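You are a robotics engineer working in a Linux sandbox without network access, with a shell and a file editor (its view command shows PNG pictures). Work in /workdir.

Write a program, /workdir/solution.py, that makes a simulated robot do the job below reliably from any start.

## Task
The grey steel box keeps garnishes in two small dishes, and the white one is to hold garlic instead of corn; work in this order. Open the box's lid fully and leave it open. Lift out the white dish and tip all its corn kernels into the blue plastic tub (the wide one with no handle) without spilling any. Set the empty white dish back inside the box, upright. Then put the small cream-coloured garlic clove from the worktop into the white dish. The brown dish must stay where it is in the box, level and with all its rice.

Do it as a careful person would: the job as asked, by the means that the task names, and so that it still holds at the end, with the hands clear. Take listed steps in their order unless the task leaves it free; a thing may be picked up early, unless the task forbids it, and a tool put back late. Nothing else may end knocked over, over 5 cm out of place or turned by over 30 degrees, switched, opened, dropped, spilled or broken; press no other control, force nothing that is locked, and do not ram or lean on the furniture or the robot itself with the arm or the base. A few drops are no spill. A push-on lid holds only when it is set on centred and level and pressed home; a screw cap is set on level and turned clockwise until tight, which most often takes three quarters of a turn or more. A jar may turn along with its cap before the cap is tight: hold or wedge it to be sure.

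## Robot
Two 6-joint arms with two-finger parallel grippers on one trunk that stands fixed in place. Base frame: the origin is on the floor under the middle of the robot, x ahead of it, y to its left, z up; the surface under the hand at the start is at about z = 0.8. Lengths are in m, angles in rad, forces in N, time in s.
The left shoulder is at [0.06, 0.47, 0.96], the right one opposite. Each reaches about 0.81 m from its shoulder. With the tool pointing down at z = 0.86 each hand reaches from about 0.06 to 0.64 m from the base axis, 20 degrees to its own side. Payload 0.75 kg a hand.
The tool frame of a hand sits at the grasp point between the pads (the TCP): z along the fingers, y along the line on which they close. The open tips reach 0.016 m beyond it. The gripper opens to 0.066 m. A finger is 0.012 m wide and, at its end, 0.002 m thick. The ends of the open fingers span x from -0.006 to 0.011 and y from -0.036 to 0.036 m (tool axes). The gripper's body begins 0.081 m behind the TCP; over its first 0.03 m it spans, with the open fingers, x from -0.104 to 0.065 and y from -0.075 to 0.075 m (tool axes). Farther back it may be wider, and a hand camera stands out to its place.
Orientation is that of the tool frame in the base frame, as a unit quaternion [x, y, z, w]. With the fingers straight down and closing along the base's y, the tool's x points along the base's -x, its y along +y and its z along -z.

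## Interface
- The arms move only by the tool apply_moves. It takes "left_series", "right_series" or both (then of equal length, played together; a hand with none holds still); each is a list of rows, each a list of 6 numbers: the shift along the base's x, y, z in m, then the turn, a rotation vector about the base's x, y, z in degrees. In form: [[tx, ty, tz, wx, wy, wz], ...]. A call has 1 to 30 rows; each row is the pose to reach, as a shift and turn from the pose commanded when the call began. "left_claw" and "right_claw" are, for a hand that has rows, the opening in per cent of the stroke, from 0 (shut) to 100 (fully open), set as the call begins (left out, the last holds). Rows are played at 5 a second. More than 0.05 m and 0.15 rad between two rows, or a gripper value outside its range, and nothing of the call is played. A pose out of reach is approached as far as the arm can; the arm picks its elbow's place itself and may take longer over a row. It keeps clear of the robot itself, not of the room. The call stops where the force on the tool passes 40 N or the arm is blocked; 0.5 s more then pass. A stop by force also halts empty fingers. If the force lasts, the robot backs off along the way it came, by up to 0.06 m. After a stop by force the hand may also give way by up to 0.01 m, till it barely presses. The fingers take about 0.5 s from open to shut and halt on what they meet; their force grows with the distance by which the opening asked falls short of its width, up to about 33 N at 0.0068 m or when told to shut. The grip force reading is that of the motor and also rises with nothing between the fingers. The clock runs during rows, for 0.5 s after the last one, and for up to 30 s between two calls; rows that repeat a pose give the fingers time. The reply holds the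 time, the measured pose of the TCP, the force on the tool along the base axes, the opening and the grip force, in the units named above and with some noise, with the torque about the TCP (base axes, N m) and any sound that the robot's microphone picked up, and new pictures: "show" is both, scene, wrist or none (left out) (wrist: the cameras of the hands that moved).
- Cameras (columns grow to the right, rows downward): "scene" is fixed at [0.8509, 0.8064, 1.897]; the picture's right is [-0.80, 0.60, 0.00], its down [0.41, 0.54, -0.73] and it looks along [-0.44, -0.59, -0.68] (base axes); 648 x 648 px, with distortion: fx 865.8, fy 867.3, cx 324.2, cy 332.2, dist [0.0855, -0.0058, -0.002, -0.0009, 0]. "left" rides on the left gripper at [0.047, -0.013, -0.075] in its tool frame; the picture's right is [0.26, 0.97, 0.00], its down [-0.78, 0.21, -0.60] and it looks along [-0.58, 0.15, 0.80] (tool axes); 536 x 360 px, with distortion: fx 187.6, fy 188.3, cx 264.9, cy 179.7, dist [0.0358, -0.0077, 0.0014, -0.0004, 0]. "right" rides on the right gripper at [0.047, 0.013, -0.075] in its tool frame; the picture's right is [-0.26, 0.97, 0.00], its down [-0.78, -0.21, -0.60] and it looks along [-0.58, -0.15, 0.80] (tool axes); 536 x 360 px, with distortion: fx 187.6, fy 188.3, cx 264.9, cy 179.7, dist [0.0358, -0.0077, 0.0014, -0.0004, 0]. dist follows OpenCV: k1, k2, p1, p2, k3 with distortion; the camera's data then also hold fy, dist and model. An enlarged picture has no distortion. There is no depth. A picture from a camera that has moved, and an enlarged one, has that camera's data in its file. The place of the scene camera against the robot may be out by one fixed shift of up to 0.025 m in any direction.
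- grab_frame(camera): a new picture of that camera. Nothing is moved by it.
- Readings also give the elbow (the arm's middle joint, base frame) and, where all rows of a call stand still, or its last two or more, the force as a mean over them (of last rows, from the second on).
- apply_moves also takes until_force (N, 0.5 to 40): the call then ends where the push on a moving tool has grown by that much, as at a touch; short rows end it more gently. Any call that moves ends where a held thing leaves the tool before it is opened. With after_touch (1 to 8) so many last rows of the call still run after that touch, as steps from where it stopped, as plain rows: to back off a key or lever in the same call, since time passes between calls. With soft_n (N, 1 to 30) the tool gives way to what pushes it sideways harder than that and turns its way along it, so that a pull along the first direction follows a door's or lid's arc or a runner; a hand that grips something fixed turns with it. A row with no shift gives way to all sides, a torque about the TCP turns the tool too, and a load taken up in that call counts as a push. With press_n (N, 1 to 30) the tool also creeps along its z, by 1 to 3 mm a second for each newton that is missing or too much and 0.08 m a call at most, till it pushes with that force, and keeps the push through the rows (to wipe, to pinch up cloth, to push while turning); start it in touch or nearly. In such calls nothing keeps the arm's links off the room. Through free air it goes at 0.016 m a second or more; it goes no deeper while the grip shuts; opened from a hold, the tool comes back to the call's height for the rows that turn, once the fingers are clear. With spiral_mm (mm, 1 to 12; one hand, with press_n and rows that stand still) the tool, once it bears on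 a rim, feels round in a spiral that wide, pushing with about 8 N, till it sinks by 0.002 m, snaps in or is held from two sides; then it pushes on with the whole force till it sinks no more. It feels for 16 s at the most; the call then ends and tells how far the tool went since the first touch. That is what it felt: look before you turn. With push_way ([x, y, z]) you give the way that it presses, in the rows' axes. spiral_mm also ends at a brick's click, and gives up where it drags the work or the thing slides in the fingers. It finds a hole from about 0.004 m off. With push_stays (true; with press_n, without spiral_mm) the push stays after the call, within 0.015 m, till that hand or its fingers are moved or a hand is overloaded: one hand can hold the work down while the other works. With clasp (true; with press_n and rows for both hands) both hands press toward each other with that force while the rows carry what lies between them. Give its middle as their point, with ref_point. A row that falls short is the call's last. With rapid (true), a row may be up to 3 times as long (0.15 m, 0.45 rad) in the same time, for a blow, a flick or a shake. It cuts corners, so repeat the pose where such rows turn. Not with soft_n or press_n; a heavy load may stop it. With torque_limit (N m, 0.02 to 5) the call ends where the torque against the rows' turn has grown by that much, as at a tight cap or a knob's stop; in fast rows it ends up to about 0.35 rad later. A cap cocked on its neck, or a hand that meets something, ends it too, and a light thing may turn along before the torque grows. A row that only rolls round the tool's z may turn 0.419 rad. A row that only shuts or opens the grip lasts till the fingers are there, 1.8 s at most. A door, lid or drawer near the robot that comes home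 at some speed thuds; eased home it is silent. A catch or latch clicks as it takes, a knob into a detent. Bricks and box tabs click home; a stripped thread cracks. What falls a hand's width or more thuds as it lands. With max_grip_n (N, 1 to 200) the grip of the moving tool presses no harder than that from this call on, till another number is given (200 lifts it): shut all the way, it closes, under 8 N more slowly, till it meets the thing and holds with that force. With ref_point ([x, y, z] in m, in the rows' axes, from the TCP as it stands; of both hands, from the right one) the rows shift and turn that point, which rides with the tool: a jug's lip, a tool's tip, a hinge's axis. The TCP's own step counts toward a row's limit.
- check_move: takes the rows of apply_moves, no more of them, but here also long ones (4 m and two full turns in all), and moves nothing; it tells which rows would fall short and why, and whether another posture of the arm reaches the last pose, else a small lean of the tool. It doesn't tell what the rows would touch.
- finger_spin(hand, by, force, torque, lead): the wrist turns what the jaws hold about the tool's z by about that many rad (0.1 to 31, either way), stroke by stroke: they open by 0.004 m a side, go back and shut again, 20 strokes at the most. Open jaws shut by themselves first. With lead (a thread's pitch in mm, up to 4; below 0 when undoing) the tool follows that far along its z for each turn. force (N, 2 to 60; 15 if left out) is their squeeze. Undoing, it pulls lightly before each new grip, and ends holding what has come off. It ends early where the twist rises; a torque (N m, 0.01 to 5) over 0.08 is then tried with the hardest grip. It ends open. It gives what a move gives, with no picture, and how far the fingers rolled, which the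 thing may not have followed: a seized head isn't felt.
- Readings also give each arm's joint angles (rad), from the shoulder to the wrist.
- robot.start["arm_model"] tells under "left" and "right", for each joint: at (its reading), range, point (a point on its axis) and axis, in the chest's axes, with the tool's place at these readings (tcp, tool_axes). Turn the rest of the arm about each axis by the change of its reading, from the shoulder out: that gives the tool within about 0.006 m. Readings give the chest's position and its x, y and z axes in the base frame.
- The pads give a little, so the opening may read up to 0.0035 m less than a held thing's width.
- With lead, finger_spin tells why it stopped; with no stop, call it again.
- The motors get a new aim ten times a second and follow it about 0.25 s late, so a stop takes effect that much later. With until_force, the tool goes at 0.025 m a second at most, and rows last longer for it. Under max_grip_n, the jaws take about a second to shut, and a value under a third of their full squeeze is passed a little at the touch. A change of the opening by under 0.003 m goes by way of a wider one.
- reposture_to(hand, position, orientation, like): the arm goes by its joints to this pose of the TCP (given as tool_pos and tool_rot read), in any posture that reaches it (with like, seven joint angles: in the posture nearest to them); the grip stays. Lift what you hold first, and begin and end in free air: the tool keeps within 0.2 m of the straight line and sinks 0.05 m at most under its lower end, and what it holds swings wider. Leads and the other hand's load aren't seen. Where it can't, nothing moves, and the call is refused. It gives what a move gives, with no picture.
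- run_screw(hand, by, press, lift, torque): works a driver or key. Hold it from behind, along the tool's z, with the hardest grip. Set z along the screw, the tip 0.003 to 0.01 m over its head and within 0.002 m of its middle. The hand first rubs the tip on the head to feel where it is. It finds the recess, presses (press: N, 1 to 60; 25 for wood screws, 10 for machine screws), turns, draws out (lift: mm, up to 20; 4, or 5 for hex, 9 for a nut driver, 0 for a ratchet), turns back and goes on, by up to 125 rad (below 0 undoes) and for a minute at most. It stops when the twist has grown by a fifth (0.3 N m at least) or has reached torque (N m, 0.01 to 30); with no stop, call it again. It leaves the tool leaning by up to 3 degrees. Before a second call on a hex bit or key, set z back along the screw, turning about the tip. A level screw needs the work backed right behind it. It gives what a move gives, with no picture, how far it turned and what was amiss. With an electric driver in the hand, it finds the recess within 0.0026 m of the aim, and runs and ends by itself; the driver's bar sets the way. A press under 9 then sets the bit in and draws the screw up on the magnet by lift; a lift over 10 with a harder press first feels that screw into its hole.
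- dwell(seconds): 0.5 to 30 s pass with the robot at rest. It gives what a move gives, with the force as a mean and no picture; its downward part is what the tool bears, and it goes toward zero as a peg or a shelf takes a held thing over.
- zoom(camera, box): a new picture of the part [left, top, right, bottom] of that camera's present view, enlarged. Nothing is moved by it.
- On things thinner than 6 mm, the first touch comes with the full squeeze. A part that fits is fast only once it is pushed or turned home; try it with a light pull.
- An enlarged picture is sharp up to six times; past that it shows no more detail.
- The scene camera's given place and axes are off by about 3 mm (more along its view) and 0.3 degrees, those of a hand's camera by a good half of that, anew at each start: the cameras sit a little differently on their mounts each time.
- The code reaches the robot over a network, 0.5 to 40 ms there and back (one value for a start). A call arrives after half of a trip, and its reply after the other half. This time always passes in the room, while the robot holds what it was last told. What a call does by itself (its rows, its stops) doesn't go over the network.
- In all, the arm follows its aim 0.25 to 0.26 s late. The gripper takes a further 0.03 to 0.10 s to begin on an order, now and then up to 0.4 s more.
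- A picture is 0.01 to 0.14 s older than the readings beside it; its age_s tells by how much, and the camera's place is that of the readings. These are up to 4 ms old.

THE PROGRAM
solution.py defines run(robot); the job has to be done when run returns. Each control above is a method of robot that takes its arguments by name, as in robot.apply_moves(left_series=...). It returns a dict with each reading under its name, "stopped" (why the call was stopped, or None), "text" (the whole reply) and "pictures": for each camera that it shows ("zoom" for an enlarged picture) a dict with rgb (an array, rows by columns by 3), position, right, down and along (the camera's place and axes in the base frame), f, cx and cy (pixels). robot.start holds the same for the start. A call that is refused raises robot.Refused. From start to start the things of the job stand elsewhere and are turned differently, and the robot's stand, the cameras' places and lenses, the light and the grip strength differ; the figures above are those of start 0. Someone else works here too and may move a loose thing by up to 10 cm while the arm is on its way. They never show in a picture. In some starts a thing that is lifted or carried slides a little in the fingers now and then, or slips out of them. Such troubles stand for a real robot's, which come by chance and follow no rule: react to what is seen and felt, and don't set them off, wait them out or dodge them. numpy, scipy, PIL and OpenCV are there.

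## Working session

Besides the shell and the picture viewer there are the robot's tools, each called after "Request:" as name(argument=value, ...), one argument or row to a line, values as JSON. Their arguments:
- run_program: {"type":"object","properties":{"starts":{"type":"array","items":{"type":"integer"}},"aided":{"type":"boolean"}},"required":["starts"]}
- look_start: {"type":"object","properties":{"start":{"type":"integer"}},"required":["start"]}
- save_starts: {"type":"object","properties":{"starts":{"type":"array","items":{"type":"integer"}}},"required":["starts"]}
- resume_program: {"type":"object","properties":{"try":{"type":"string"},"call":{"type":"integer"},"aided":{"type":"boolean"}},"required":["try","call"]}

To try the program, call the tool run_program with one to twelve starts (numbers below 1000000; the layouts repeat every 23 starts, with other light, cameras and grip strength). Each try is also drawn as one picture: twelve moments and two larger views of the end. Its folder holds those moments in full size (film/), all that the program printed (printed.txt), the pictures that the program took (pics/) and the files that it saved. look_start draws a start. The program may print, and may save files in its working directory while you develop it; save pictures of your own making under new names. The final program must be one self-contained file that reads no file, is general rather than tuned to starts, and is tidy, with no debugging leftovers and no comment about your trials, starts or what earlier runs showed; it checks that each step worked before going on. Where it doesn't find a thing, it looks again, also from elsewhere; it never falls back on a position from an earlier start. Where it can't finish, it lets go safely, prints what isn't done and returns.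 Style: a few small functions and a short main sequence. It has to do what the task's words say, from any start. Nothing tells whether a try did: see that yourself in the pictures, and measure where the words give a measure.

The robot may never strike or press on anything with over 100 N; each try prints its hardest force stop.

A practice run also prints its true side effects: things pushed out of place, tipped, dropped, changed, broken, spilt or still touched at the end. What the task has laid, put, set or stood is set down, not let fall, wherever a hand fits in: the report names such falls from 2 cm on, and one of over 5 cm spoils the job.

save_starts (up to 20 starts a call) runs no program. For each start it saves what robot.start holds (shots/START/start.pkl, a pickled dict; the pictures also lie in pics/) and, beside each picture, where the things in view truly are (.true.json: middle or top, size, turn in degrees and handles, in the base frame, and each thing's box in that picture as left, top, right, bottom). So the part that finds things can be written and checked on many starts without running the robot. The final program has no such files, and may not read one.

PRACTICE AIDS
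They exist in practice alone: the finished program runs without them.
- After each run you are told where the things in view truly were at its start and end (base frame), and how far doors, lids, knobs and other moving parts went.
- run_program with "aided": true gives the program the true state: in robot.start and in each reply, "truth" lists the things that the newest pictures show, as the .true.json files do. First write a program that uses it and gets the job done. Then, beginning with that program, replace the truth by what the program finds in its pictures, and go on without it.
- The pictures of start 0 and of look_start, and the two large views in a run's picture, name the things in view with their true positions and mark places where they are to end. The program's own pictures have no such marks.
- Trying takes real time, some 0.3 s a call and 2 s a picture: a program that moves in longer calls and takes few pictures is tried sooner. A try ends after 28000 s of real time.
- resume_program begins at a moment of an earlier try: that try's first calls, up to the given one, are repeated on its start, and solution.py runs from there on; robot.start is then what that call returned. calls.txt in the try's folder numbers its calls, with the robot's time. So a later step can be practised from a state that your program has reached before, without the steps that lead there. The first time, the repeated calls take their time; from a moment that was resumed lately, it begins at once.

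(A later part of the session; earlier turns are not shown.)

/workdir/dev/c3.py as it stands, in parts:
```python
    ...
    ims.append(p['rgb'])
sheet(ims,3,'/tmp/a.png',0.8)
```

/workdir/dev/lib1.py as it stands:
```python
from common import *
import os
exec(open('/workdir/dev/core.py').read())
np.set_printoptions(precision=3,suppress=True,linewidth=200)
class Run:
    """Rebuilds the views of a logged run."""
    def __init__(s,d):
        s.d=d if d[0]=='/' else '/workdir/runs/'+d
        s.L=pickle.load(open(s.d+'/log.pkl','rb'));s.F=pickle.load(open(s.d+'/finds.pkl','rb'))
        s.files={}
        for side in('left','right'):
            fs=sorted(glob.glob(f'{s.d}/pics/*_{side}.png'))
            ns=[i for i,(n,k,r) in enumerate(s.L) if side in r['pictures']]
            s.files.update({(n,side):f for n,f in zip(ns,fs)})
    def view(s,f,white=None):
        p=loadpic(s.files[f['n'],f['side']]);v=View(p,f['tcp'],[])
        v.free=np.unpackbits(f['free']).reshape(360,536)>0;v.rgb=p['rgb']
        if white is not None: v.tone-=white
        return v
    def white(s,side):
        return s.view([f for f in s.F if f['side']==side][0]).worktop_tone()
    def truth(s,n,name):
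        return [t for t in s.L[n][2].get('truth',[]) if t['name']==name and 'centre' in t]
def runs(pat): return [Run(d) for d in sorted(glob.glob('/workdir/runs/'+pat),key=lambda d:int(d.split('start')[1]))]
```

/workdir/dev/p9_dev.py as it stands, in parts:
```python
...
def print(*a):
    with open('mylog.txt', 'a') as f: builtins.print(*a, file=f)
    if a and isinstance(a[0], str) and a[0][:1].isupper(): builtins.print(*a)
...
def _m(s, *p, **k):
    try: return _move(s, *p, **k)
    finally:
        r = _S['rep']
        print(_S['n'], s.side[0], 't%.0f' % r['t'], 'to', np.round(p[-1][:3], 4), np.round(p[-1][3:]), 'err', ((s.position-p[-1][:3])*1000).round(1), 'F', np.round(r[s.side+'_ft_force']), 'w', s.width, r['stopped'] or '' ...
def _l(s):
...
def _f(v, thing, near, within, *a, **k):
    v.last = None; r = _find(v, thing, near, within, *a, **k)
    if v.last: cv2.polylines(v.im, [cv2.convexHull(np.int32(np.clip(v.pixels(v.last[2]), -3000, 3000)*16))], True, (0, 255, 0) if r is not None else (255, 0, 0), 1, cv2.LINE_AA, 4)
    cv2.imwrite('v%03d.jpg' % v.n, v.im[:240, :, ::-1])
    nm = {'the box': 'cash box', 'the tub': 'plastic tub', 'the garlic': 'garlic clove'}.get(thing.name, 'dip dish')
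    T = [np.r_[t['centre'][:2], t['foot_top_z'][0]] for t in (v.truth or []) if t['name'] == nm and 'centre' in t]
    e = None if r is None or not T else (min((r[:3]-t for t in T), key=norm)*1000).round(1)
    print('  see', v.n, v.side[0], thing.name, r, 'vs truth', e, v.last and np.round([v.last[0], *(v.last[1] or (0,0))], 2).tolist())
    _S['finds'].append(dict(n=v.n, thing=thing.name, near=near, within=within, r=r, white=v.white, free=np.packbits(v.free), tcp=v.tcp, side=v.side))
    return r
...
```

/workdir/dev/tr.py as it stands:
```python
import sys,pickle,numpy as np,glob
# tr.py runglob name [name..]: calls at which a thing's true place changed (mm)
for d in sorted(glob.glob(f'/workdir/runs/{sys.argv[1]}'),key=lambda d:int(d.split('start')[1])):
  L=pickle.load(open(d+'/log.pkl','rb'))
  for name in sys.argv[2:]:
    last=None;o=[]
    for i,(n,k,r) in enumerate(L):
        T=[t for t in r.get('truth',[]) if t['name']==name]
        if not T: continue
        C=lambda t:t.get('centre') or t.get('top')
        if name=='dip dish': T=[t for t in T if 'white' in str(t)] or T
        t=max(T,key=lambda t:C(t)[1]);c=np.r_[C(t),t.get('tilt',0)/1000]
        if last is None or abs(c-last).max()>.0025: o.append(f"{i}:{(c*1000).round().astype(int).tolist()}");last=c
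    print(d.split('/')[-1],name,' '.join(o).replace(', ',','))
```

Request:
run_program(
  starts=[3,4,5,6,8,9,11,12,13,14,16,17],
  aided=true,
)

```text
start 3: the program ran to its end; ended at 172 s after 94 calls; force stops 0; side effects: none; picture: runs/014_start3/film.png
truly, at the start (base frame, m): cash box lid middle [0.429, -0.12, 0.873], turned to -0.0 degrees (shut 0.0, open 100.0); plastic tub middle [0.401, 0.122, 0.845], turned 169.0 degrees; garlic clove middle [0.301, -0.049, 0.807], turned 120.0 degrees; cash box hook middle [0.331, -0.131, 0.834], turned to 80.0 degrees (shut 0.0, open 80.0); cash box middle [0.43, -0.12, 0.832], turned -90.0 degrees; press lever middle [0.65, -0.1, 0.997], turned to 115.0 degrees (shut -14.0, open 115.0); press plate middle [0.647, 0.215, 0.933], turned to 105.0 degrees (shut 0.0, open 105.0)
truly, at the end (base frame, m): cash box lid middle [0.544, -0.124, 0.953], turned to 100.0 degrees (shut 0.0, open 100.0); dip dish middle [0.424, -0.06, 0.819], turned -84.0 degrees; plastic tub middle [0.401, 0.122, 0.845], turned 169.0 degrees; cash box top [0.431, -0.124, 0.804], turned -90.0 degrees; garlic clove middle [0.424, -0.061, 0.818], turned -107.0 degrees; dip dish middle [0.43, -0.184, 0.819], turned -90.0 degrees; cash box hook middle [0.332, -0.134, 0.834], turned to 80.0 degrees (shut 0.0, open 80.0); plastic cup middle [0.57, -0.45, 0.854], turned -90.0 degrees; cash box middle [0.431, -0.124, 0.832], turned -90.0 degrees; press plate middle [0.647, 0.215, 0.933], turned to 105.0 degrees (shut 0.0, open 105.0); enamel mug middle [0.57, -0.59, 0.84], turned -70.0 degrees; kitchen scale middle [0.63, 0.42, 0.809], turned -90.0 degrees
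truly, parts that move: cash box lid turns from 0 (shut) to 100 (open) degrees: -0 at the start, -0 to 100 on the way, 100 at the end; cash box hook turns from 0 (shut) to 80 (open) degrees: 80 at the start, 80 to 80 on the way, 80 at the end; press lever turns from -14 (shut) to 115 (open) degrees: 115 at the start, 115 to 115 on the way, 115 at the end; press plate turns from 0 (shut) to 105 (open) degrees: 105 at the start, 105 to 105 on the way, 105 at the end; kitchen scale tare button slides from 0 (shut) to 2 (open) mm: -0 at the start, -0 to -0 on the way, -0 at the end

start 4: the program ran to its end; ended at 220 s after 116 calls; force stops 2, the hardest at 40 N; side effects: none; picture: runs/014_start4/film.png
truly, at the start (base frame, m): cash box lid middle [0.429, -0.07, 0.873], turned to -0.0 degrees (shut 0.0, open 100.0); plastic tub middle [0.394, 0.143, 0.845], turned 1.0 degrees; garlic clove middle [0.266, 0.031, 0.807], turned -11.0 degrees; cash box hook middle [0.331, -0.081, 0.834], turned to 80.0 degrees (shut 0.0, open 80.0); cash box middle [0.43, -0.07, 0.832], turned -90.0 degrees; press lever middle [0.65, -0.05, 0.997], turned to 115.0 degrees (shut -14.0, open 115.0)
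truly, at the end (base frame, m): cash box lid middle [0.541, -0.071, 0.953], turned to 100.0 degrees (shut 0.0, open 100.0); dip dish middle [0.42, -0.011, 0.819], turned -86.0 degrees; plastic tub middle [0.394, 0.143, 0.845], turned 1.0 degrees; cash box top [0.428, -0.072, 0.804], turned -89.0 degrees; garlic clove middle [0.418, -0.016, 0.819], turned -57.0 degrees; dip dish middle [0.428, -0.132, 0.819], turned -89.0 degrees; plastic cup middle [0.57, -0.4, 0.854], turned -90.0 degrees; kitchen scale tare button middle [0.544, 0.415, 0.819], slid to -0.0 (shut 0.0, open 0.002); cash box hook middle [0.328, -0.083, 0.834], turned to 80.0 degrees (shut 0.0, open 80.0); press plate middle [0.647, 0.265, 0.933], turned to 105.0 degrees (shut 0.0, open 105.0); enamel mug middle [0.57, -0.54, 0.84], turned -70.0 degrees; cash box middle [0.428, -0.072, 0.832], turned -89.0 degrees; kitchen scale middle [0.63, 0.47, 0.809], turned -90.0 degrees
truly, parts that move: cash box lid turns from 0 (shut) to 100 (open) degrees: -0 at the start, -0 to 100 on the way, 100 at the end; cash box hook turns from 0 (shut) to 80 (open) degrees: 80 at the start, 80 to 80 on the way, 80 at the end; press lever turns from -14 (shut) to 115 (open) degrees: 115 at the start, 115 to 115 on the way, 115 at the end; kitchen scale tare button slides from 0 (shut) to 2 (open) mm: -0 at the start, -0 to -0 on the way, -0 at the end; press plate turns from 0 (shut) to 105 (open) degrees: 105 at the start, 105 to 105 on the way, 105 at the end
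Trouble: the right hand was held up (stopped in row 3 (right hand): the force on the tool passed its limit at 40 N (the readings are from after the stop); the commanded pose is now the measured one)

start 5: the program ran to its end; ended at 173 s after 93 calls; force stops 0; side effects: none; picture: runs/014_start5/film.png
truly, at the start (base frame, m): cash box lid middle [0.429, -0.12, 0.873], turned to -0.0 degrees (shut 0.0, open 100.0); plastic tub middle [0.36, 0.222, 0.845], turned -63.0 degrees; garlic clove middle [0.371, 0.034, 0.807], turned 38.0 degrees; cash box hook middle [0.331, -0.131, 0.834], turned to 80.0 degrees (shut 0.0, open 80.0); cash box middle [0.43, -0.12, 0.832], turned -90.0 degrees; press lever middle [0.65, -0.1, 0.997], turned to 115.0 degrees (shut -14.0, open 115.0); press plate middle [0.647, 0.215, 0.933], turned to 105.0 degrees (shut 0.0, open 105.0)
truly, at the end (base frame, m): cash box lid middle [0.546, -0.121, 0.953], turned to 100.0 degrees (shut 0.0, open 100.0); dip dish middle [0.429, -0.06, 0.819], turned -80.0 degrees; plastic tub middle [0.36, 0.222, 0.845], turned -63.0 degrees; cash box top [0.433, -0.12, 0.804], turned -91.0 degrees; garlic clove middle [0.426, -0.065, 0.818], turned 22.0 degrees; dip dish middle [0.433, -0.18, 0.819], turned -91.0 degrees; cash box hook middle [0.334, -0.129, 0.834], turned to 80.0 degrees (shut 0.0, open 80.0); plastic cup middle [0.57, -0.45, 0.854], turned -90.0 degrees; cash box middle [0.433, -0.12, 0.832], turned -91.0 degrees; press plate middle [0.647, 0.215, 0.933], turned to 105.0 degrees (shut 0.0, open 105.0); enamel mug middle [0.57, -0.59, 0.84], turned -70.0 degrees
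truly, parts that move: cash box lid turns from 0 (shut) to 100 (open) degrees: -0 at the start, -0 to 100 on the way, 100 at the end; cash box hook turns from 0 (shut) to 80 (open) degrees: 80 at the start, 80 to 80 on the way, 80 at the end; press lever turns from -14 (shut) to 115 (open) degrees: 115 at the start, 115 to 115 on the way, 115 at the end; press plate turns from 0 (shut) to 105 (open) degrees: 105 at the start, 105 to 105 on the way, 105 at the end; kitchen scale tare button slides from 0 (shut) to 2 (open) mm: -0 at the start, -0 to -0 on the way, -0 at the end

start 6: the program ran to its end; ended at 174 s after 98 calls; force stops 0; side effects: none; picture: runs/014_start6/film.png
truly, at the start (base frame, m): cash box lid middle [0.429, -0.12, 0.873], turned to -0.0 degrees (shut 0.0, open 100.0); plastic tub middle [0.437, 0.136, 0.845], turned -13.0 degrees; garlic clove middle [0.297, 0.082, 0.807], turned -27.0 degrees; cash box hook middle [0.331, -0.131, 0.834], turned to 80.0 degrees (shut 0.0, open 80.0); cash box middle [0.43, -0.12, 0.832], turned -90.0 degrees; press lever middle [0.65, -0.1, 0.997], turned to 115.0 degrees (shut -14.0, open 115.0); press plate middle [0.647, 0.215, 0.933], turned to 105.0 degrees (shut 0.0, open 105.0)
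truly, at the end (base frame, m): cash box lid middle [0.54, -0.12, 0.953], turned to 100.0 degrees (shut 0.0, open 100.0); dip dish middle [0.421, -0.067, 0.819], turned -95.0 degrees; plastic tub middle [0.437, 0.136, 0.845], turned -13.0 degrees; cash box top [0.427, -0.122, 0.804], turned -89.0 degrees; garlic clove middle [0.416, -0.075, 0.818], turned -17.0 degrees; dip dish middle [0.427, -0.182, 0.819], turned -89.0 degrees; cash box hook middle [0.327, -0.134, 0.834], turned to 80.0 degrees (shut 0.0, open 80.0); plastic cup middle [0.57, -0.45, 0.854], turned -90.0 degrees; cash box middle [0.427, -0.122, 0.832], turned -89.0 degrees; press plate middle [0.647, 0.215, 0.933], turned to 105.0 degrees (shut 0.0, open 105.0); enamel mug middle [0.57, -0.59, 0.84], turned -70.0 degrees; kitchen scale middle [0.63, 0.42, 0.809], turned -90.0 degrees
truly, parts that move: cash box lid turns from 0 (shut) to 100 (open) degrees: -0 at the start, -0 to 100 on the way, 100 at the end; cash box hook turns from 0 (shut) to 80 (open) degrees: 80 at the start, 80 to 80 on the way, 80 at the end; press lever turns from -14 (shut) to 115 (open) degrees: 115 at the start, 115 to 115 on the way, 115 at the end; press plate turns from 0 (shut) to 105 (open) degrees: 105 at the start, 105 to 105 on the way, 105 at the end; kitchen scale tare button slides from 0 (shut) to 2 (open) mm: -0 at the start, -0 to -0 on the way, -0 at the end

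start 8: the program ran to its end; ended at 240 s after 116 calls; force stops 1, the hardest at 40 N; side effects: garlic clove on the floor; garlic clove was dropped, not set down; picture: runs/014_start8/film.png
truly, at the start (base frame, m): cash box lid middle [0.429, -0.12, 0.873], turned to -0.0 degrees (shut 0.0, open 100.0); plastic tub middle [0.358, 0.152, 0.845], turned -93.0 degrees; garlic clove middle [0.252, 0.089, 0.807], turned 47.0 degrees; cash box hook middle [0.331, -0.131, 0.834], turned to 80.0 degrees (shut 0.0, open 80.0); cash box middle [0.43, -0.12, 0.832], turned -90.0 degrees; press lever middle [0.65, -0.1, 0.997], turned to 115.0 degrees (shut -14.0, open 115.0); press plate middle [0.647, 0.215, 0.933], turned to 105.0 degrees (shut 0.0, open 105.0)
truly, at the end (base frame, m): cash box lid middle [0.545, -0.122, 0.953], turned to 100.0 degrees (shut 0.0, open 100.0); dip dish middle [0.427, -0.065, 0.819], turned -91.0 degrees; plastic tub middle [0.358, 0.152, 0.845], turned -93.0 degrees; cash box top [0.432, -0.123, 0.804], turned -90.0 degrees; garlic clove middle [0.19, 0.249, 0.007], turned 152.0 degrees; dip dish middle [0.432, -0.183, 0.819], turned -90.0 degrees; cash box hook middle [0.332, -0.134, 0.834], turned to 80.0 degrees (shut 0.0, open 80.0); plastic cup middle [0.57, -0.45, 0.854], turned -90.0 degrees; cash box middle [0.432, -0.123, 0.832], turned -90.0 degrees; press plate middle [0.647, 0.215, 0.933], turned to 105.0 degrees (shut 0.0, open 105.0); enamel mug middle [0.57, -0.59, 0.84], turned -70.0 degrees; kitchen scale middle [0.63, 0.42, 0.809], turned -90.0 degrees
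truly, parts that move: cash box lid turns from 0 (shut) to 100 (open) degrees: -0 at the start, -0 to 100 on the way, 100 at the end; cash box hook turns from 0 (shut) to 80 (open) degrees: 80 at the start, 80 to 80 on the way, 80 at the end; press lever turns from -14 (shut) to 115 (open) degrees: 115 at the start, 115 to 115 on the way, 115 at the end; press plate turns from 0 (shut) to 105 (open) degrees: 105 at the start, 105 to 105 on the way, 105 at the end; kitchen scale tare button slides from 0 (shut) to 2 (open) mm: -0 at the start, -0 to -0 on the way, -0 at the end
Trouble: the garlic was missed
Trouble: the garlic was not found
Trouble: the garlic was not found
Not done: put the garlic into the white dish

start 9: the program ran to its end; ended at 201 s after 110 calls; force stops 0; side effects: none; picture: runs/014_start9/film.png
truly, at the start (base frame, m): cash box lid middle [0.429, -0.07, 0.873], turned to -0.0 degrees (shut 0.0, open 100.0); plastic tub middle [0.367, 0.228, 0.845], turned 58.0 degrees; garlic clove middle [0.283, 0.078, 0.807], turned 143.0 degrees; cash box hook middle [0.331, -0.081, 0.834], turned to 80.0 degrees (shut 0.0, open 80.0); cash box middle [0.43, -0.07, 0.832], turned -90.0 degrees; press lever middle [0.65, -0.05, 0.997], turned to 115.0 degrees (shut -14.0, open 115.0); press plate middle [0.647, 0.265, 0.933], turned to 105.0 degrees (shut 0.0, open 105.0)
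truly, at the end (base frame, m): cash box lid middle [0.541, -0.073, 0.953], turned to 100.0 degrees (shut 0.0, open 100.0); dip dish middle [0.413, -0.009, 0.819], turned -86.0 degrees; plastic tub middle [0.368, 0.226, 0.845], turned 54.0 degrees; cash box top [0.428, -0.074, 0.804], turned -90.0 degrees; garlic clove middle [0.41, -0.006, 0.819], turned -179.0 degrees; dip dish middle [0.428, -0.134, 0.819], turned -89.0 degrees; plastic cup middle [0.57, -0.4, 0.854], turned -90.0 degrees; kitchen scale tare button middle [0.544, 0.415, 0.819], slid to -0.0 (shut 0.0, open 0.002); press plate middle [0.647, 0.265, 0.933], turned to 105.0 degrees (shut 0.0, open 105.0); cash box hook middle [0.329, -0.085, 0.834], turned to 80.0 degrees (shut 0.0, open 80.0); enamel mug middle [0.57, -0.54, 0.84], turned -70.0 degrees; cash box middle [0.428, -0.074, 0.832], turned -90.0 degrees; kitchen scale middle [0.63, 0.47, 0.809], turned -90.0 degrees
truly, parts that move: cash box lid turns from 0 (shut) to 100 (open) degrees: -0 at the start, -0 to 100 on the way, 100 at the end; cash box hook turns from 0 (shut) to 80 (open) degrees: 80 at the start, 80 to 80 on the way, 80 at the end; press lever turns from -14 (shut) to 115 (open) degrees: 115 at the start, 115 to 115 on the way, 115 at the end; press plate turns from 0 (shut) to 105 (open) degrees: 105 at the start, 105 to 105 on the way, 105 at the end; kitchen scale tare button slides from 0 (shut) to 2 (open) mm: -0 at the start, -0 to -0 on the way, -0 at the end
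Trouble: the garlic is no longer where it was

start 11: the program ran to its end; ended at 166 s after 91 calls; force stops 0; side effects: none; picture: runs/014_start11/film.png
truly, at the start (base frame, m): cash box lid middle [0.429, -0.07, 0.873], turned to -0.0 degrees (shut 0.0, open 100.0); plastic tub middle [0.398, 0.319, 0.845], turned 39.0 degrees; garlic clove middle [0.32, 0.084, 0.807], turned -147.0 degrees; cash box hook middle [0.331, -0.081, 0.834], turned to 80.0 degrees (shut 0.0, open 80.0); cash box middle [0.43, -0.07, 0.832], turned -90.0 degrees; press lever middle [0.65, -0.05, 0.997], turned to 115.0 degrees (shut -14.0, open 115.0)
truly, at the end (base frame, m): cash box lid middle [0.542, -0.076, 0.953], turned to 100.0 degrees (shut 0.0, open 100.0); dip dish middle [0.42, -0.016, 0.819], turned -84.0 degrees; plastic tub middle [0.398, 0.319, 0.845], turned 39.0 degrees; cash box top [0.429, -0.077, 0.804], turned -90.0 degrees; garlic clove middle [0.417, -0.022, 0.818], turned 178.0 degrees; dip dish middle [0.43, -0.137, 0.819], turned -90.0 degrees; plastic cup middle [0.57, -0.4, 0.854], turned -90.0 degrees; kitchen scale tare button middle [0.544, 0.415, 0.819], slid to -0.0 (shut 0.0, open 0.002); press plate middle [0.647, 0.265, 0.933], turned to 105.0 degrees (shut 0.0, open 105.0); cash box hook middle [0.33, -0.088, 0.834], turned to 80.0 degrees (shut 0.0, open 80.0); enamel mug middle [0.57, -0.54, 0.84], turned -70.0 degrees; cash box middle [0.429, -0.077, 0.832], turned -90.0 degrees; kitchen scale middle [0.63, 0.47, 0.809], turned -90.0 degrees
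truly, parts that move: cash box lid turns from 0 (shut) to 100 (open) degrees: -0 at the start, -0 to 100 on the way, 100 at the end; cash box hook turns from 0 (shut) to 80 (open) degrees: 80 at the start, 80 to 80 on the way, 80 at the end; press lever turns from -14 (shut) to 115 (open) degrees: 115 at the start, 115 to 115 on the way, 115 at the end; kitchen scale tare button slides from 0 (shut) to 2 (open) mm: -0 at the start, -0 to -0 on the way, -0 at the end; press plate turns from 0 (shut) to 105 (open) degrees: 105 at the start, 105 to 105 on the way, 105 at the end

start 12: the program ran to its end; ended at 144 s after 81 calls; force stops 0; side effects: none; picture: runs/014_start12/film.png
truly, at the start (base frame, m): cash box lid middle [0.429, -0.17, 0.873], turned to -0.0 degrees (shut 0.0, open 100.0); plastic tub middle [0.374, 0.176, 0.845], turned -26.0 degrees; garlic clove middle [0.32, 0.0, 0.807], turned 30.0 degrees; cash box hook middle [0.331, -0.181, 0.834], turned to 80.0 degrees (shut 0.0, open 80.0); cash box middle [0.43, -0.17, 0.832], turned -90.0 degrees; press lever middle [0.65, -0.15, 0.997], turned to 115.0 degrees (shut -14.0, open 115.0)
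truly, at the end (base frame, m): cash box lid middle [0.543, -0.158, 0.953], turned to 100.0 degrees (shut 0.0, open 100.0); dip dish middle [0.404, -0.088, 0.819], turned -81.0 degrees; plastic tub middle [0.374, 0.176, 0.845], turned -26.0 degrees; cash box top [0.429, -0.159, 0.804], turned -90.0 degrees; garlic clove middle [0.32, 0.0, 0.807], turned 30.0 degrees; dip dish middle [0.431, -0.221, 0.819], turned -90.0 degrees; cash box hook middle [0.33, -0.17, 0.834], turned to 80.0 degrees (shut 0.0, open 80.0); cash box middle [0.429, -0.159, 0.832], turned -90.0 degrees; plastic cup middle [0.57, -0.5, 0.854], turned -90.0 degrees; press lever middle [0.65, -0.15, 0.997], turned to 115.0 degrees (shut -14.0, open 115.0); press plate middle [0.647, 0.165, 0.933], turned to 105.0 degrees (shut 0.0, open 105.0)
truly, parts that move: cash box lid turns from 0 (shut) to 100 (open) degrees: -0 at the start, -0 to 100 on the way, 100 at the end; cash box hook turns from 0 (shut) to 80 (open) degrees: 80 at the start, 80 to 80 on the way, 80 at the end; press lever turns from -14 (shut) to 115 (open) degrees: 115 at the start, 115 to 115 on the way, 115 at the end; press plate turns from 0 (shut) to 105 (open) degrees: 105 at the start, 105 to 105 on the way, 105 at the end; kitchen scale tare button slides from 0 (shut) to 2 (open) mm: -0 at the start, -0 to -0 on the way, -0 at the end
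Trouble: the white dish is no longer where it was
Trouble: the white dish is no longer where it was
Trouble: the white dish is no longer where it was
Not done: empty the white dish into the tub; put the garlic into the white dish

start 13: the program ran to its end; ended at 181 s after 97 calls; force stops 0; side effects: none; picture: runs/014_start13/film.png
truly, at the start (base frame, m): cash box lid middle [0.429, -0.07, 0.873], turned to -0.0 degrees (shut 0.0, open 100.0); plastic tub middle [0.437, 0.161, 0.845], turned 32.0 degrees; garlic clove middle [0.262, 0.003, 0.807], turned 32.0 degrees; cash box hook middle [0.331, -0.081, 0.834], turned to 80.0 degrees (shut 0.0, open 80.0); cash box middle [0.43, -0.07, 0.832], turned -90.0 degrees; press lever middle [0.65, -0.05, 0.997], turned to 115.0 degrees (shut -14.0, open 115.0)
truly, at the end (base frame, m): cash box lid middle [0.543, -0.071, 0.953], turned to 100.0 degrees (shut 0.0, open 100.0); dip dish middle [0.433, -0.016, 0.819], turned -92.0 degrees; plastic tub middle [0.437, 0.161, 0.845], turned 32.0 degrees; garlic clove middle [0.431, -0.019, 0.819], turned 55.0 degrees; dip dish middle [0.43, -0.131, 0.819], turned -90.0 degrees; plastic cup middle [0.57, -0.4, 0.854], turned -90.0 degrees; kitchen scale tare button middle [0.544, 0.415, 0.819], slid to -0.0 (shut 0.0, open 0.002); enamel mug middle [0.57, -0.54, 0.84], turned -70.0 degrees; cash box hook middle [0.331, -0.082, 0.834], turned to 80.0 degrees (shut 0.0, open 80.0); press plate middle [0.647, 0.265, 0.933], turned to 105.0 degrees (shut 0.0, open 105.0); cash box middle [0.43, -0.071, 0.832], turned -90.0 degrees
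truly, parts that move: cash box lid turns from 0 (shut) to 100 (open) degrees: -0 at the start, -0 to 100 on the way, 100 at the end; cash box hook turns from 0 (shut) to 80 (open) degrees: 80 at the start, 80 to 80 on the way, 80 at the end; press lever turns from -14 (shut) to 115 (open) degrees: 115 at the start, 115 to 115 on the way, 115 at the end; press plate turns from 0 (shut) to 105 (open) degrees: 105 at the start, 105 to 105 on the way, 105 at the end; kitchen scale tare button slides from 0 (shut) to 2 (open) mm: -0 at the start, -0 to -0 on the way, -0 at the end

start 14: the program ran to its end; ended at 175 s after 96 calls; force stops 0; side effects: none; picture: runs/014_start14/film.png
truly, at the start (base frame, m): cash box lid middle [0.479, -0.12, 0.873], turned to -0.0 degrees (shut 0.0, open 100.0); plastic tub middle [0.414, 0.251, 0.845], turned 60.0 degrees; garlic clove middle [0.34, 0.011, 0.807], turned 62.0 degrees; cash box hook middle [0.381, -0.131, 0.834], turned to 80.0 degrees (shut 0.0, open 80.0); cash box middle [0.48, -0.12, 0.832], turned -90.0 degrees; press lever middle [0.7, -0.1, 0.997], turned to 115.0 degrees (shut -14.0, open 115.0)
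truly, at the end (base frame, m): cash box lid middle [0.596, -0.121, 0.953], turned to 100.0 degrees (shut 0.0, open 100.0); dip dish middle [0.476, -0.064, 0.819], turned -99.0 degrees; plastic tub middle [0.414, 0.251, 0.845], turned 60.0 degrees; cash box top [0.483, -0.12, 0.804], turned -91.0 degrees; garlic clove middle [0.473, -0.062, 0.818], turned 133.0 degrees; dip dish middle [0.482, -0.18, 0.819], turned -91.0 degrees; cash box hook middle [0.384, -0.129, 0.834], turned to 80.0 degrees (shut 0.0, open 80.0); plastic cup middle [0.62, -0.45, 0.854], turned -90.0 degrees; kitchen scale tare button middle [0.594, 0.365, 0.819], slid to -0.0 (shut 0.0, open 0.002); cash box middle [0.483, -0.12, 0.832], turned -91.0 degrees
truly, parts that move: cash box lid turns from 0 (shut) to 100 (open) degrees: -0 at the start, -0 to 100 on the way, 100 at the end; cash box hook turns from 0 (shut) to 80 (open) degrees: 80 at the start, 80 to 80 on the way, 80 at the end; press lever turns from -14 (shut) to 115 (open) degrees: 115 at the start, 115 to 115 on the way, 115 at the end; kitchen scale tare button slides from 0 (shut) to 2 (open) mm: -0 at the start, -0 to -0 on the way, -0 at the end; press plate turns from 0 (shut) to 105 (open) degrees: 105 at the start, 105 to 105 on the way, 105 at the end

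start 16: the program ran to its end; ended at 187 s after 104 calls; force stops 2, the hardest at 40 N; side effects: none; picture: runs/014_start16/film.png
truly, at the start (base frame, m): cash box lid middle [0.429, -0.12, 0.873], turned to -0.0 degrees (shut 0.0, open 100.0); plastic tub middle [0.434, 0.171, 0.845], turned -60.0 degrees; garlic clove middle [0.303, -0.099, 0.807], turned -74.0 degrees; cash box hook middle [0.331, -0.131, 0.834], turned to 80.0 degrees (shut 0.0, open 80.0); cash box middle [0.43, -0.12, 0.832], turned -90.0 degrees; press lever middle [0.65, -0.1, 0.997], turned to 115.0 degrees (shut -14.0, open 115.0); press plate middle [0.647, 0.215, 0.933], turned to 105.0 degrees (shut 0.0, open 105.0)
truly, at the end (base frame, m): cash box lid middle [0.539, -0.122, 0.953], turned to 100.0 degrees (shut 0.0, open 100.0); dip dish middle [0.447, -0.08, 0.819], turned -91.0 degrees; plastic tub middle [0.434, 0.171, 0.845], turned -60.0 degrees; cash box top [0.426, -0.123, 0.804], turned -89.0 degrees; garlic clove middle [0.303, -0.099, 0.807], turned -74.0 degrees; dip dish middle [0.427, -0.183, 0.819], turned -89.0 degrees; cash box hook middle [0.327, -0.135, 0.834], turned to 80.0 degrees (shut 0.0, open 80.0); plastic cup middle [0.57, -0.45, 0.854], turned -90.0 degrees; cash box middle [0.426, -0.123, 0.832], turned -89.0 degrees; press plate middle [0.647, 0.215, 0.933], turned to 105.0 degrees (shut 0.0, open 105.0); enamel mug middle [0.57, -0.59, 0.84], turned -70.0 degrees
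truly, parts that move: cash box lid turns from 0 (shut) to 100 (open) degrees: -0 at the start, -0 to 100 on the way, 100 at the end; cash box hook turns from 0 (shut) to 80 (open) degrees: 80 at the start, 80 to 80 on the way, 80 at the end; press lever turns from -14 (shut) to 115 (open) degrees: 115 at the start, 115 to 115 on the way, 115 at the end; press plate turns from 0 (shut) to 105 (open) degrees: 105 at the start, 105 to 105 on the way, 105 at the end; kitchen scale tare button slides from 0 (shut) to 2 (open) mm: -0 at the start, -0 to -0 on the way, -0 at the end
Trouble: the dish's rim was missed
Trouble: the dish's rim was missed
Trouble: the left hand was held up (stopped in row 5 (left hand): the force on the tool passed its limit at 40 N (the readings are from after the stop); the commanded pose is now the measured one)
Not done: empty the white dish into the tub; put the garlic into the white dish

start 17: the program ran to its end; ended at 165 s after 91 calls; force stops 0; side effects: none; picture: runs/014_start17/film.png
truly, at the start (base frame, m): cash box lid middle [0.429, -0.07, 0.873], turned to -0.0 degrees (shut 0.0, open 100.0); plastic tub middle [0.331, 0.301, 0.845], turned -51.0 degrees; garlic clove middle [0.328, 0.102, 0.807], turned 99.0 degrees; cash box hook middle [0.331, -0.081, 0.834], turned to 80.0 degrees (shut 0.0, open 80.0); cash box middle [0.43, -0.07, 0.832], turned -90.0 degrees; press lever middle [0.65, -0.05, 0.997], turned to 115.0 degrees (shut -14.0, open 115.0)
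truly, at the end (base frame, m): cash box lid middle [0.542, -0.074, 0.953], turned to 100.0 degrees (shut 0.0, open 100.0); dip dish middle [0.419, -0.018, 0.819], turned -86.0 degrees; plastic tub middle [0.331, 0.301, 0.845], turned -51.0 degrees; cash box top [0.428, -0.075, 0.804], turned -89.0 degrees; garlic clove middle [0.418, -0.021, 0.819], turned 82.0 degrees; dip dish middle [0.429, -0.135, 0.819], turned -89.0 degrees; plastic cup middle [0.57, -0.4, 0.854], turned -90.0 degrees; kitchen scale tare button middle [0.544, 0.415, 0.819], slid to -0.0 (shut 0.0, open 0.002); cash box hook middle [0.329, -0.087, 0.834], turned to 80.0 degrees (shut 0.0, open 80.0); press plate middle [0.647, 0.265, 0.933], turned to 105.0 degrees (shut 0.0, open 105.0); cash box middle [0.428, -0.075, 0.832], turned -89.0 degrees; kitchen scale middle [0.63, 0.47, 0.809], turned -90.0 degrees
truly, parts that move: cash box lid turns from 0 (shut) to 100 (open) degrees: -0 at the start, -0 to 100 on the way, 100 at the end; cash box hook turns from 0 (shut) to 80 (open) degrees: 80 at the start, 80 to 80 on the way, 80 at the end; press lever turns from -14 (shut) to 115 (open) degrees: 115 at the start, 115 to 115 on the way, 115 at the end; kitchen scale tare button slides from 0 (shut) to 2 (open) mm: -0 at the start, -0 to -0 on the way, -0 at the end; press plate turns from 0 (shut) to 105 (open) degrees: 105 at the start, 105 to 105 on the way, 105 at the end
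```

```bash
cd /workdir/dev; f(){ sed -e 's/  */ /g; s/\[ /[/g; s/ \]/]/g; s/the //; s/vs truth/e/' | cut -c1-140; }; echo 8; grep -A22 -m1 "see.*garlic" ../runs/014_start8/mylog.txt | f; python tr.py 014_start8 'garlic clove'; echo 12;  grep -A16 -m1 "best the white" ../runs/014_start12/mylog.txt | f; python tr.py 014_start12 'dip dish'; echo 16;  grep -A22 -m1 "best the white" ../runs/014_start16/mylog.txt | f; python tr.py 014_start16 'dip dish'
```

```text
8
 see 65 l garlic None e None None
66 l t125 to [0.28 0.05 1.0635] [-62. 0. -62.] err [0.7 -1.1 3.1] F [-8. 20. -11.] w 0.0659 
 see 67 l garlic [0.2352 0.0789 0.7924 -0.7321] e [-16.8 -10.1 -7.6] [0.2, 0.29, 0.02]
best garlic 34.6 [array([0. , 0. , 0.018, 12.282, 10. , -180.]), array([0. , 0. , 0.025, 48.162, 0. , -30.])]
68 l t134 to [0.3 0.38 1.1] [-20. 0. 0.] err [4. -4.8 1.3] F [13. -6. 7.] w 0.0659 
69 r t138 to [0.2312 0.0664 0.9629] [72. 5. 72.] err [1.9 -4.8 -2.1] F [-8. -29. -8.] w 0.0254 
70 r t140 to [0.2312 0.0664 0.9629] [72. 5. 72.] err [1.7 -4.4 -2.3] F [-9. -28. -7.] w 0.0651 
 see 71 r garlic [0.2584 0.0961 0.7947 -0.6845] e [6.4 7.1 -5.3] [0.23, 0.28, 0.03]
73 r t151 to [0.2584 0.0961 0.8977] [12. 10. -180.] err [0.2 -5.3 -22.6] F [10. 30. -0.] w 0.0402 
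74 r t151 to [0.2583 0.1014 0.9057] [12. 10. -180.] err [0. -6.5 -3.9] F [-5. -17. -0.] w 0.0402 
 see 75 r garlic [0.2518 0.0973 0.7916 -1.2424] e [-0.2 8.3 -8.4] [0.19, 0.33, 0.02]
76 r t154 to [0.251 0.1014 0.8385] [12. 10. -180.] err [0.2 -8. -19.6] F [11. 32. -1.] w 0.0402 
77 r t154 to [0.2516 0.1053 0.8426] [12. 10. -180.] err [0.7 -7.4 -9.2] F [-8. -30. -2.] w 0.0402 
 see 78 r garlic [0.2502 0.0974 0.7945 -1.2405] e [-1.8 8.4 -5.5] [0.3, 0.34, 0.02]
79 r t156 to [0.2495 0.1048 0.8205] [12. 10. -180.] err [1.6 -4. 1.4] F [3. 9. 4.] w 0.0402 
80 r t157 to [0.2486 0.1014 0.8112] [12. 10. -180.] err [1.5 -1.7 6.] F [8. 26. 13.] w 0.0396 
81 r t158 to [0.2486 0.0991 0.8065] [12. 10. -180.] err [1.4 0.4 10.6] F [8. 26. 14.] w 0.0397 
82 r t161 to [0.2486 0.0991 0.8065] [12. 10. -180.] err [-1.2 3.3 10.5] F [2. 9. 9.] w 0.0001 
83 r t163 to [0.2486 0.0991 0.8915] [12. 10. -180.] err [-1.7 -5.8 -16.2] F [-6. -20. -6.] w 0.0001 
Trouble: garlic was missed
84 l t165 to [0.3 0.38 1.1] [-20. 0. 0.] err [1.2 -2.9 1.9] F [4. -2. 1.] w 0.0659 
85 l t166 to [0.3 0.38 1.1] [-20. 0. 0.] err [1.4 -3. 2.1] F [3. -2. 0.] w 0.0659 
86 r t168 to [0.2486 0.0991 0.8915] [12. 10. -180.] err [-1.7 -5.2 -12.5] F [-7. -22. -5.] w 0.0201 
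014_start8 garlic clove 0:[252,89,807,0] 82:[190,249,7,160]
12
best white dish 3.5 [-0.041 0.006 0.033 -72.538 33. 25.462]
35 l t71 to [0.3933 -0.1127 0.9269] [-73. 33. 25.] err [-1.5 2.4 -3.3] F [5. -7. 6.] w 0.0172 
36 l t72 to [0.3949 -0.1151 0.9302] [-73. 33. 25.] err [-2.9 3.5 -7.5] F [-18. 29. -4.] w 0.0172 
 see 37 l white dish [0.4361 -0.1181 0.8079 -0.7398] e [-2.9 -4.1 3.9] [0.4, -0.31, -0.83]
38 l t74 to [0.3927 -0.0993 0.8752] [-73. 33. 25.] err [-3.6 2. -17.3] F [11. -18. 1.] w 0.0172 
39 l t75 to [0.3934 -0.0977 0.8757] [-73. 33. 25.] err [-3.3 2.2 -20.7] F [13. -19. 1.] w 0.0172 
40 l t75 to [0.3931 -0.0979 0.8757] [-73. 33. 25.] err [-3.6 3.1 -22.2] F [13. -20. -1.] w 0.0172 
 see 41 l white dish [0.4818 -0.1569 0.8066 1.0756] e [42.8 -42.9 2.6] [0.35, -0.25, -0.68]
42 l t78 to [0.4391 -0.1376 0.8744] [-73. 33. 25.] err [-13.6 13.8 -8.3] F [-22. 32. -1.] w 0.0172 
 see 43 l white dish [0.4374 -0.1182 0.8064 1.8705] e [-1.6 -4.2 2.4] [0.29, -0.34, -0.81]
44 l t80 to [0.3961 -0.0972 0.8742] [-73. 33. 25.] err [-1.6 4.4 -27.8] F [18. -26. -2.] w 0.0165 
45 l t80 to [0.3927 -0.1001 0.8742] [-73. 33. 25.] err [-1.1 6.2 -27.5] F [12. -15. -4.] w 0.0166 
46 l t81 to [0.3922 -0.102 0.8742] [-73. 33. 25.] err [-1.8 7.2 -27.4] F [-4. 9. -5.] w 0.0166 
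 see 47 l white dish None e None [0.25, -0.47, -0.68]
Trouble: white dish is no longer where it was
48 l t83 to [0.3922 -0.102 0.8742] [-73. 33. 25.] err [-3.4 5.8 -26.3] F [-0. 1. -3.] w 0.029 
49 l t88 to [0.3 0.38 1.1] [-20. 0. 0.] err [3.6 -2. -7.] F [9. -4. -0.] w 0.029 
014_start12 dip dish 27:[439,-114,819,0] 44:[419,-98,819,0] 45:[419,-95,819,1] 48:[410,-92,819,0] 63:[407,-91,819,0] 78:[404,-89,819,0]
16
best white dish 7.8 [-0.041 0.006 0.033 -70.693 24. 27.307]
35 l t73 to [0.3802 -0.0536 0.925] [-71. 24. 27.] err [-2. 5.6 -12.3] F [13. -20. 3.] w 0.0168 
36 l t73 to [0.3822 -0.0592 0.933] [-71. 24. 27.] err [-1.9 7. -4.9] F [-11. 21. -5.] w 0.0168 
 see 37 l white dish [0.4258 -0.0556 0.8068 3.6534] e [-0.2 12.4 2.8] [0.45, -0.21, -0.75]
38 l t76 to [0.3823 -0.0446 0.8739] [-71. 24. 27.] err [-3.1 4.3 1.8] F [5. -9. 4.] w 0.0168 
 see 39 l white dish [0.4291 -0.0527 0.8067 2.6005] e [3.1 15.3 2.7] [0.56, -0.23, -0.87]
40 l t78 to [0.3911 -0.0512 0.8379] [-71. 24. 27.] err [-6.2 6.2 0.9] F [-14. 19. 3.] w 0.0168 
41 l t78 to [0.3942 -0.0531 0.8388] [-71. 24. 27.] err [-6. 4.7 1.7] F [-16. 20. 2.] w 0.0167 
42 l t80 to [0.3942 -0.0531 0.8388] [-71. 24. 27.] err [-4.8 5.1 1.2] F [-9. 12. 2.] w 0.0001 
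Trouble: dish's rim was missed
43 l t82 to [0.3942 -0.0531 0.8388] [-71. 24. 27.] err [-4.3 5.6 -0.] F [-14. 19. 1.] w 0.0199 
44 l t87 to [0.3 0.38 1.1] [-20. 0. 0.] err [0.4 1. 2.4] F [12. -5. 6.] w 0.0199 
45 r t89 to [0.3 -0.38 1.1] [20. 0. 0.] err [-0.6 -1.2 1.1] F [3. 3. 0.] w 0.0374 
46 r t90 to [0.3 -0.38 1.1] [20. 0. 0.] err [-0.6 -1.2 1.1] F [2. 3. 1.] w 0.0374 
47 l t92 to [0.4 0.22 1.11] [-36. 0. -36.] err [-2. 4.5 2.6] F [-16. 13. -13.] w 0.0199 
48 l t94 to [0.4 0.22 1.11] [-36. 0. -36.] err [-2. 3.6 2.7] F [-8. 8. -7.] w 0.066 
 see 49 l tub [0.4287 0.1743 0.7967 0.2838] e [-5.3 3.3 -3.3] [0.65, 0.76, 0.01]
50 l t98 to [0.4067 -0.021 0.9779] [-55. 15. -55.] err [-2.9 7.9 0.4] F [-18. 25. -7.] w 0.066 
 see 51 l white dish [0.436 -0.0653 0.8074 0.8298] e [-3. 11.7 3.4] [0.52, -0.15, -0.8]
yellow 2226
best white dish 10.9 [-0.041 0.006 0.033 -39.919 21. 58.081]
53 l t103 to [0.3949 -0.0595 0.9254] [-40. 21. 58.] err [0.1 4. 5.] F [6. -8. 6.] w 0.0168 
54 l t104 to [0.3948 -0.0635 0.9203] [-40. 21. 58.] err [-0.7 6.3 0.2] F [-16. 29. -5.] w 0.0168 
014_start16 dip dish 27:[426,-68,819,0] 40:[429,-72,827,26] 41:[433,-74,827,22] 42:[438,-76,819,0] 58:[441,-78,819,0] 59:[448,-80,827,25] 60:[450,-81,826,20] 61:[452,-82,819,0] 82:[452,-77,821,6] 83:[450,-71,926,3] 84:[410,105,924,14] 86:[442,183,950,75] 88:[420,160,951,118] 90:[419,157,953,118] 92:[417,163,919,15] 93:[455,-73,938,5] 95:[456,-79,845,5] 96:[457,-80,821,6] 97:[457,-81,819,0] 98:[447,-80,819,0]
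```

```bash
cd /workdir/dev
cat > j1.py <<'E'
from lib1 import *
import sys
class Arm:
    def __init__(s,st,side):
        m=st['arm_model'][side];s.at=np.array(m['at']);s.p=np.array(m['point'])+st['chest position'];s.a=np.array(m['axis']);s.tcp=np.array(m['tcp'])+st['chest position'];s.R=Rotation.from_matrix(np.array(m['tool_axes']).T)
    def fk(s,q):
        R=Rotation.identity();t=np.zeros(3);P=[];A=[]
        for p,a,d in zip(s.p,s.a,q-s.at):
            P.append(R.apply(p)+t);A.append(R.apply(a));r=Rotation.from_rotvec(A[-1]*d);t=r.apply(t-P[-1])+P[-1];R=r*R
        x=R.apply(s.tcp)+t;J=np.vstack([np.cross(A,x-np.array(P)).T,np.transpose(A)]);J[:,2]=0
        return x,R*s.R,J
    def ik(s,q,dx,dR):
        x0,R0,J=s.fk(q);q=q.copy();x,R=x0,R0
        for _ in range(12):
            e=np.r_[x0+dx-x,(dR*R0*R.inv()).as_rotvec()];d=np.linalg.pinv(J)@e;q+=d*min(1,.15/max(abs(d).max(),1e-9));x,R,J=s.fk(q)
            if abs(d).max()<1e-4:break
        return q
def table(R,side):
    st=R.L[0][2];A=Arm(st,side);x=np.array(st[side+'_tool_pos']);Q=Rotation.from_quat(st[side+'_tool_rot']);out=[];q0=np.array(st[side+'_joint angles'])
    for i,(n,k,r) in enumerate(R.L):
        if side+'_series' not in k: continue
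        S=np.array([[0]*6]+k[side+'_series']);xm=np.array(r[side+'_tool_pos']);Qm=Rotation.from_quat(r[side+'_tool_rot']);q=np.array(r[side+'_joint angles'])
        if r['stopped'] or 'out of reach' in r['text']: x,Q,q0=xm,Qm,q;continue
        qs=[A.ik(q,x+s[:3]-xm,Rotation.from_rotvec(s[3:],degrees=True)*Q*Qm.inv()) for s in (S[max(-len(S),-3)],S[-1])]
        x,Q=x+S[-1,:3],Rotation.from_rotvec(S[-1,3:],degrees=True)*Q
        out.append(dict(i=i,q=q,r=qs[1]-q,last=qs[1]-qs[0],moved=q-q0,err=xm-x,fkerr=A.fk(q)[0]-xm,x=xm));q0=q
    return out
if __name__=='__main__':
    R=Run(sys.argv[1]);print({k:np.round(v,3).tolist() for k,v in R.L[0][2]['arm_model']['left'].items() if k in('point','axis','range')})
    T=table(R,'left')
    for t in T[int(sys.argv[2]):int(sys.argv[3])]:
        print(t['i'],' '.join('%s%4.0f'%('+' if l>.01 else '-' if l<-.01 else '.',1000*r) for l,r in zip(t['last'][[0,1,3,4,5,6]],t['r'][[0,1,3,4,5,6]])),'| moved',(t['moved'][[0,1,3]]*1000).round().astype(int).tolist(),'q',t['q'][[1,3]].round(2),(t['fkerr']*1000).round())
E
python j1.py 014_start16 0 36
```

```text
{'range': [[-3.054, 3.054], [-1.815, 1.222], [0.0, 0.0], [0.035, 3.107], [-3.054, 3.054], [-1.833, 2.199], [-3.054, 3.054]], 'point': [[0.06, 0.47, -0.048], [0.06, 0.47, 0.0], [0.06, 0.47, 0.0], [0.153, 0.304, 0.239], [0.24, 0.147, 0.328], [0.283, 0.069, 0.373], [0.282, 0.07, 0.268]], 'axis': [[0.0, 0.0, -1.0], [0.874, 0.486, 0.0], [0.0, 0.0, 0.0], [0.874, 0.486, 0.0], [-0.436, 0.782, -0.446], [0.874, 0.486, -0.001], [0.008, -0.013, 1.0]]}
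1 .   1 . -18 .  -0 .  -2 .   1 .   2 | moved [0, -1, 33] q [0.48 0.66] [-0.  0.  0.]
2 -  25 - -14 +  30 . -19 . -29 -  17 | moved [-728, -793, 1086] q [-0.32  1.75] [-0.  0. -0.]
5 +   4 +  21 - -33 +   1 +  16 +   6 | moved [656, 857, -1032] q [0.54 0.72] [-0. -0. -0.]
7 .   4 - -25 + -13 .  -4 -  10 .   3 | moved [13, -40, 300] q [0.5  1.02] [-0.  0.  0.]
9 -  19 - -12 +  23 . -17 + -16 -  11 | moved [-664, -818, 737] q [-0.32  1.76] [ 0.  0. -0.]
19 -   0 +  34 - -40 -   0 -  13 +   7 | moved [906, 715, -14] q [0.4  1.74] [-0.  0. -0.]
20 -   1 +  21 - -38 +  10 -  18 -  -5 | moved [-105, 124, -204] q [0.52 1.54] [ 0.  1. -1.]
24 -   4 +  21 - -41 + -13 .  21 -  11 | moved [-209, 115, -405] q [0.64 1.13] [-0. -0.  0.]
25 +  12 - -20 +  -9 - -11 +  26 +  16 | moved [162, -335, 447] q [0.3  1.58] [0. 0. 1.]
26 .  -0 +  23 - -41 +  -3 +  18 +   2 | moved [-124, 342, -721] q [0.64 0.86] [1. 1. 0.]
28 +   3 - -19 + -28 .  -1 -  15 +   1 | moved [14, -3, 83] q [0.64 0.94] [1. 0. 0.]
30 -   4 - -27 -  -0 .  -5 +  -4 -  -3 | moved [-354, -365, 135] q [0.27 1.08] [-0. -0. -0.]
32 +   2 +  45 - -84 .   1 .  35 +  -2 | moved [339, 454, -321] q [0.73 0.76] [-0.  0. -0.]
35 .  11 + -15 +  -7 . -28 - -22 -  17 | moved [10, -16, 272] q [0.71 1.03] [ 0. -0. -0.]
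36 .  13 +   4 - -18 . -30 + -19 .  25 | moved [0, 0, -51] q [0.71 0.98] [1. 0. 0.]
38 .   8 .   7 +  -3 + -28 - -29 -  21 | moved [-10, -2, 184] q [0.71 1.16] [0. 0. 1.]
40 .   6 +  15 - -18 . -30 - -30 .  25 | moved [-4, 81, -21] q [0.79 1.14] [ 0. -0. -0.]
41 .   5 +  15 - -17 . -31 + -24 .  24 | moved [-2, 10, -25] q [0.8  1.12] [0. 0. 0.]
42 .   8 .  13 . -16 . -35 . -25 .  29 | moved [-3, 2, -1] q [0.8  1.11] [ 0.  1. -0.]
43 .   7 .  10 . -13 . -28 . -27 .  29 | moved [0, 3, -2] q [0.81 1.11] [ 0.  1. -0.]
44 -  20 -  -7 .  14 . -20 + -16 .  20 | moved [-620, -1131, 654] q [-0.32  1.77] [ 0.  0. -0.]
47 +  11 +  23 - -24 . -10 +  11 +   6 | moved [283, 550, -668] q [0.22 1.1 ] [-0.  0.  0.]
48 .   9 .  15 . -12 . -11 .  -0 .   4 | moved [2, 7, -9] q [0.23 1.09] [-0.  0. -0.]
50 +   4 +  47 - -84 .  -2 .  33 +   8 | moved [326, 491, -328] q [0.72 0.76] [0. 0. 0.]
53 .  12 .   3 +  16 . -29 - -34 +  19 | moved [82, 87, 17] q [0.81 0.78] [1. 1. 0.]
54 .  12 +   8 -  -7 . -29 . -23 .  22 | moved [4, 19, -3] q [0.83 0.78] [ 0.  0. -0.]
56 .  11 .  -6 +   7 . -34 - -28 +  28 | moved [3, -2, 194] q [0.83 0.97] [-0.  0. -0.]
58 .   3 +  25 - -29 . -29 - -17 .  20 | moved [-10, 39, -9] q [0.87 0.96] [ 0.  0. -0.]
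59 .   4 +  20 - -26 . -31 . -18 .  23 | moved [-7, 29, -25] q [0.9  0.94] [-0.  0.  1.]
60 .   5 .  18 . -25 . -29 . -12 .  21 | moved [0, 2, -6] q [0.9  0.93] [-1.  0. -0.]
61 .   6 .  16 . -23 . -33 . -13 .  27 | moved [-2, 2, -2] q [0.9  0.93] [ 0.  0. -1.]
62 .   6 .  16 . -24 . -35 . -12 .  28 | moved [0, 0, 0] q [0.9  0.93] [ 0.  0. -0.]
63 -  20 - -13 .  25 . -15 + -17 .  23 | moved [-682, -1217, 827] q [-0.32  1.75] [-0. -0.  0.]
66 +  14 +  24 - -20 . -13 +   5 +  15 | moved [281, 541, -658] q [0.22 1.1 ] [-0.  0.  0.]
67 .  11 .  18 .  -9 .  -8 .  -6 .   5 | moved [3, 6, -9] q [0.23 1.09] [-0. -0. -0.]
69 +   8 +  21 - -32 .  -4 -   5 +   4 | moved [314, 420, -167] q [0.65 0.92] [0. 0. 0.]
```

```bash
cd /workdir/dev; cat > j2.py <<'E'
from j1 import *
import matplotlib;matplotlib.use('Agg');import matplotlib.pyplot as P
fig,ax=P.subplots(3,6,figsize=(16,8))
for row,(d,side) in enumerate((('014_start16','left'),('014_start12','left'),('014_start8','right'))):
    R=Run(d);T=table(R,side);A=Arm(R.L[0][2],side)
    tau=np.array([-A.fk(t['q'])[2].T@np.r_[R.L[t['i']][2][side+'_ft_force'],R.L[t['i']][2][side+'_wrist_torque']] for t in T])
    r=np.array([t['r'] for t in T]);l=np.array([t['last'] for t in T])
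    for c,j in enumerate((0,1,3,4,5,6)):
        ax[row,c].scatter(1000*r[:,j],tau[:,j],c=np.where(l[:,j]>.01,'r',np.where(l[:,j]<-.01,'b','gray')),s=12);ax[row,c].grid();ax[row,c].set_title(f'{d[4:]} j{j+1}',size=9)
P.tight_layout();P.savefig('/tmp/a.png',dpi=80)
E
python j2.py
```

```text
Traceback (most recent call last):
  File "/workdir/dev/j2.py", line 2, in <module>
    import matplotlib;matplotlib.use('Agg');import matplotlib.pyplot as P
    ^^^^^^^^^^^^^^^^^
ModuleNotFoundError: No module named 'matplotlib'
```

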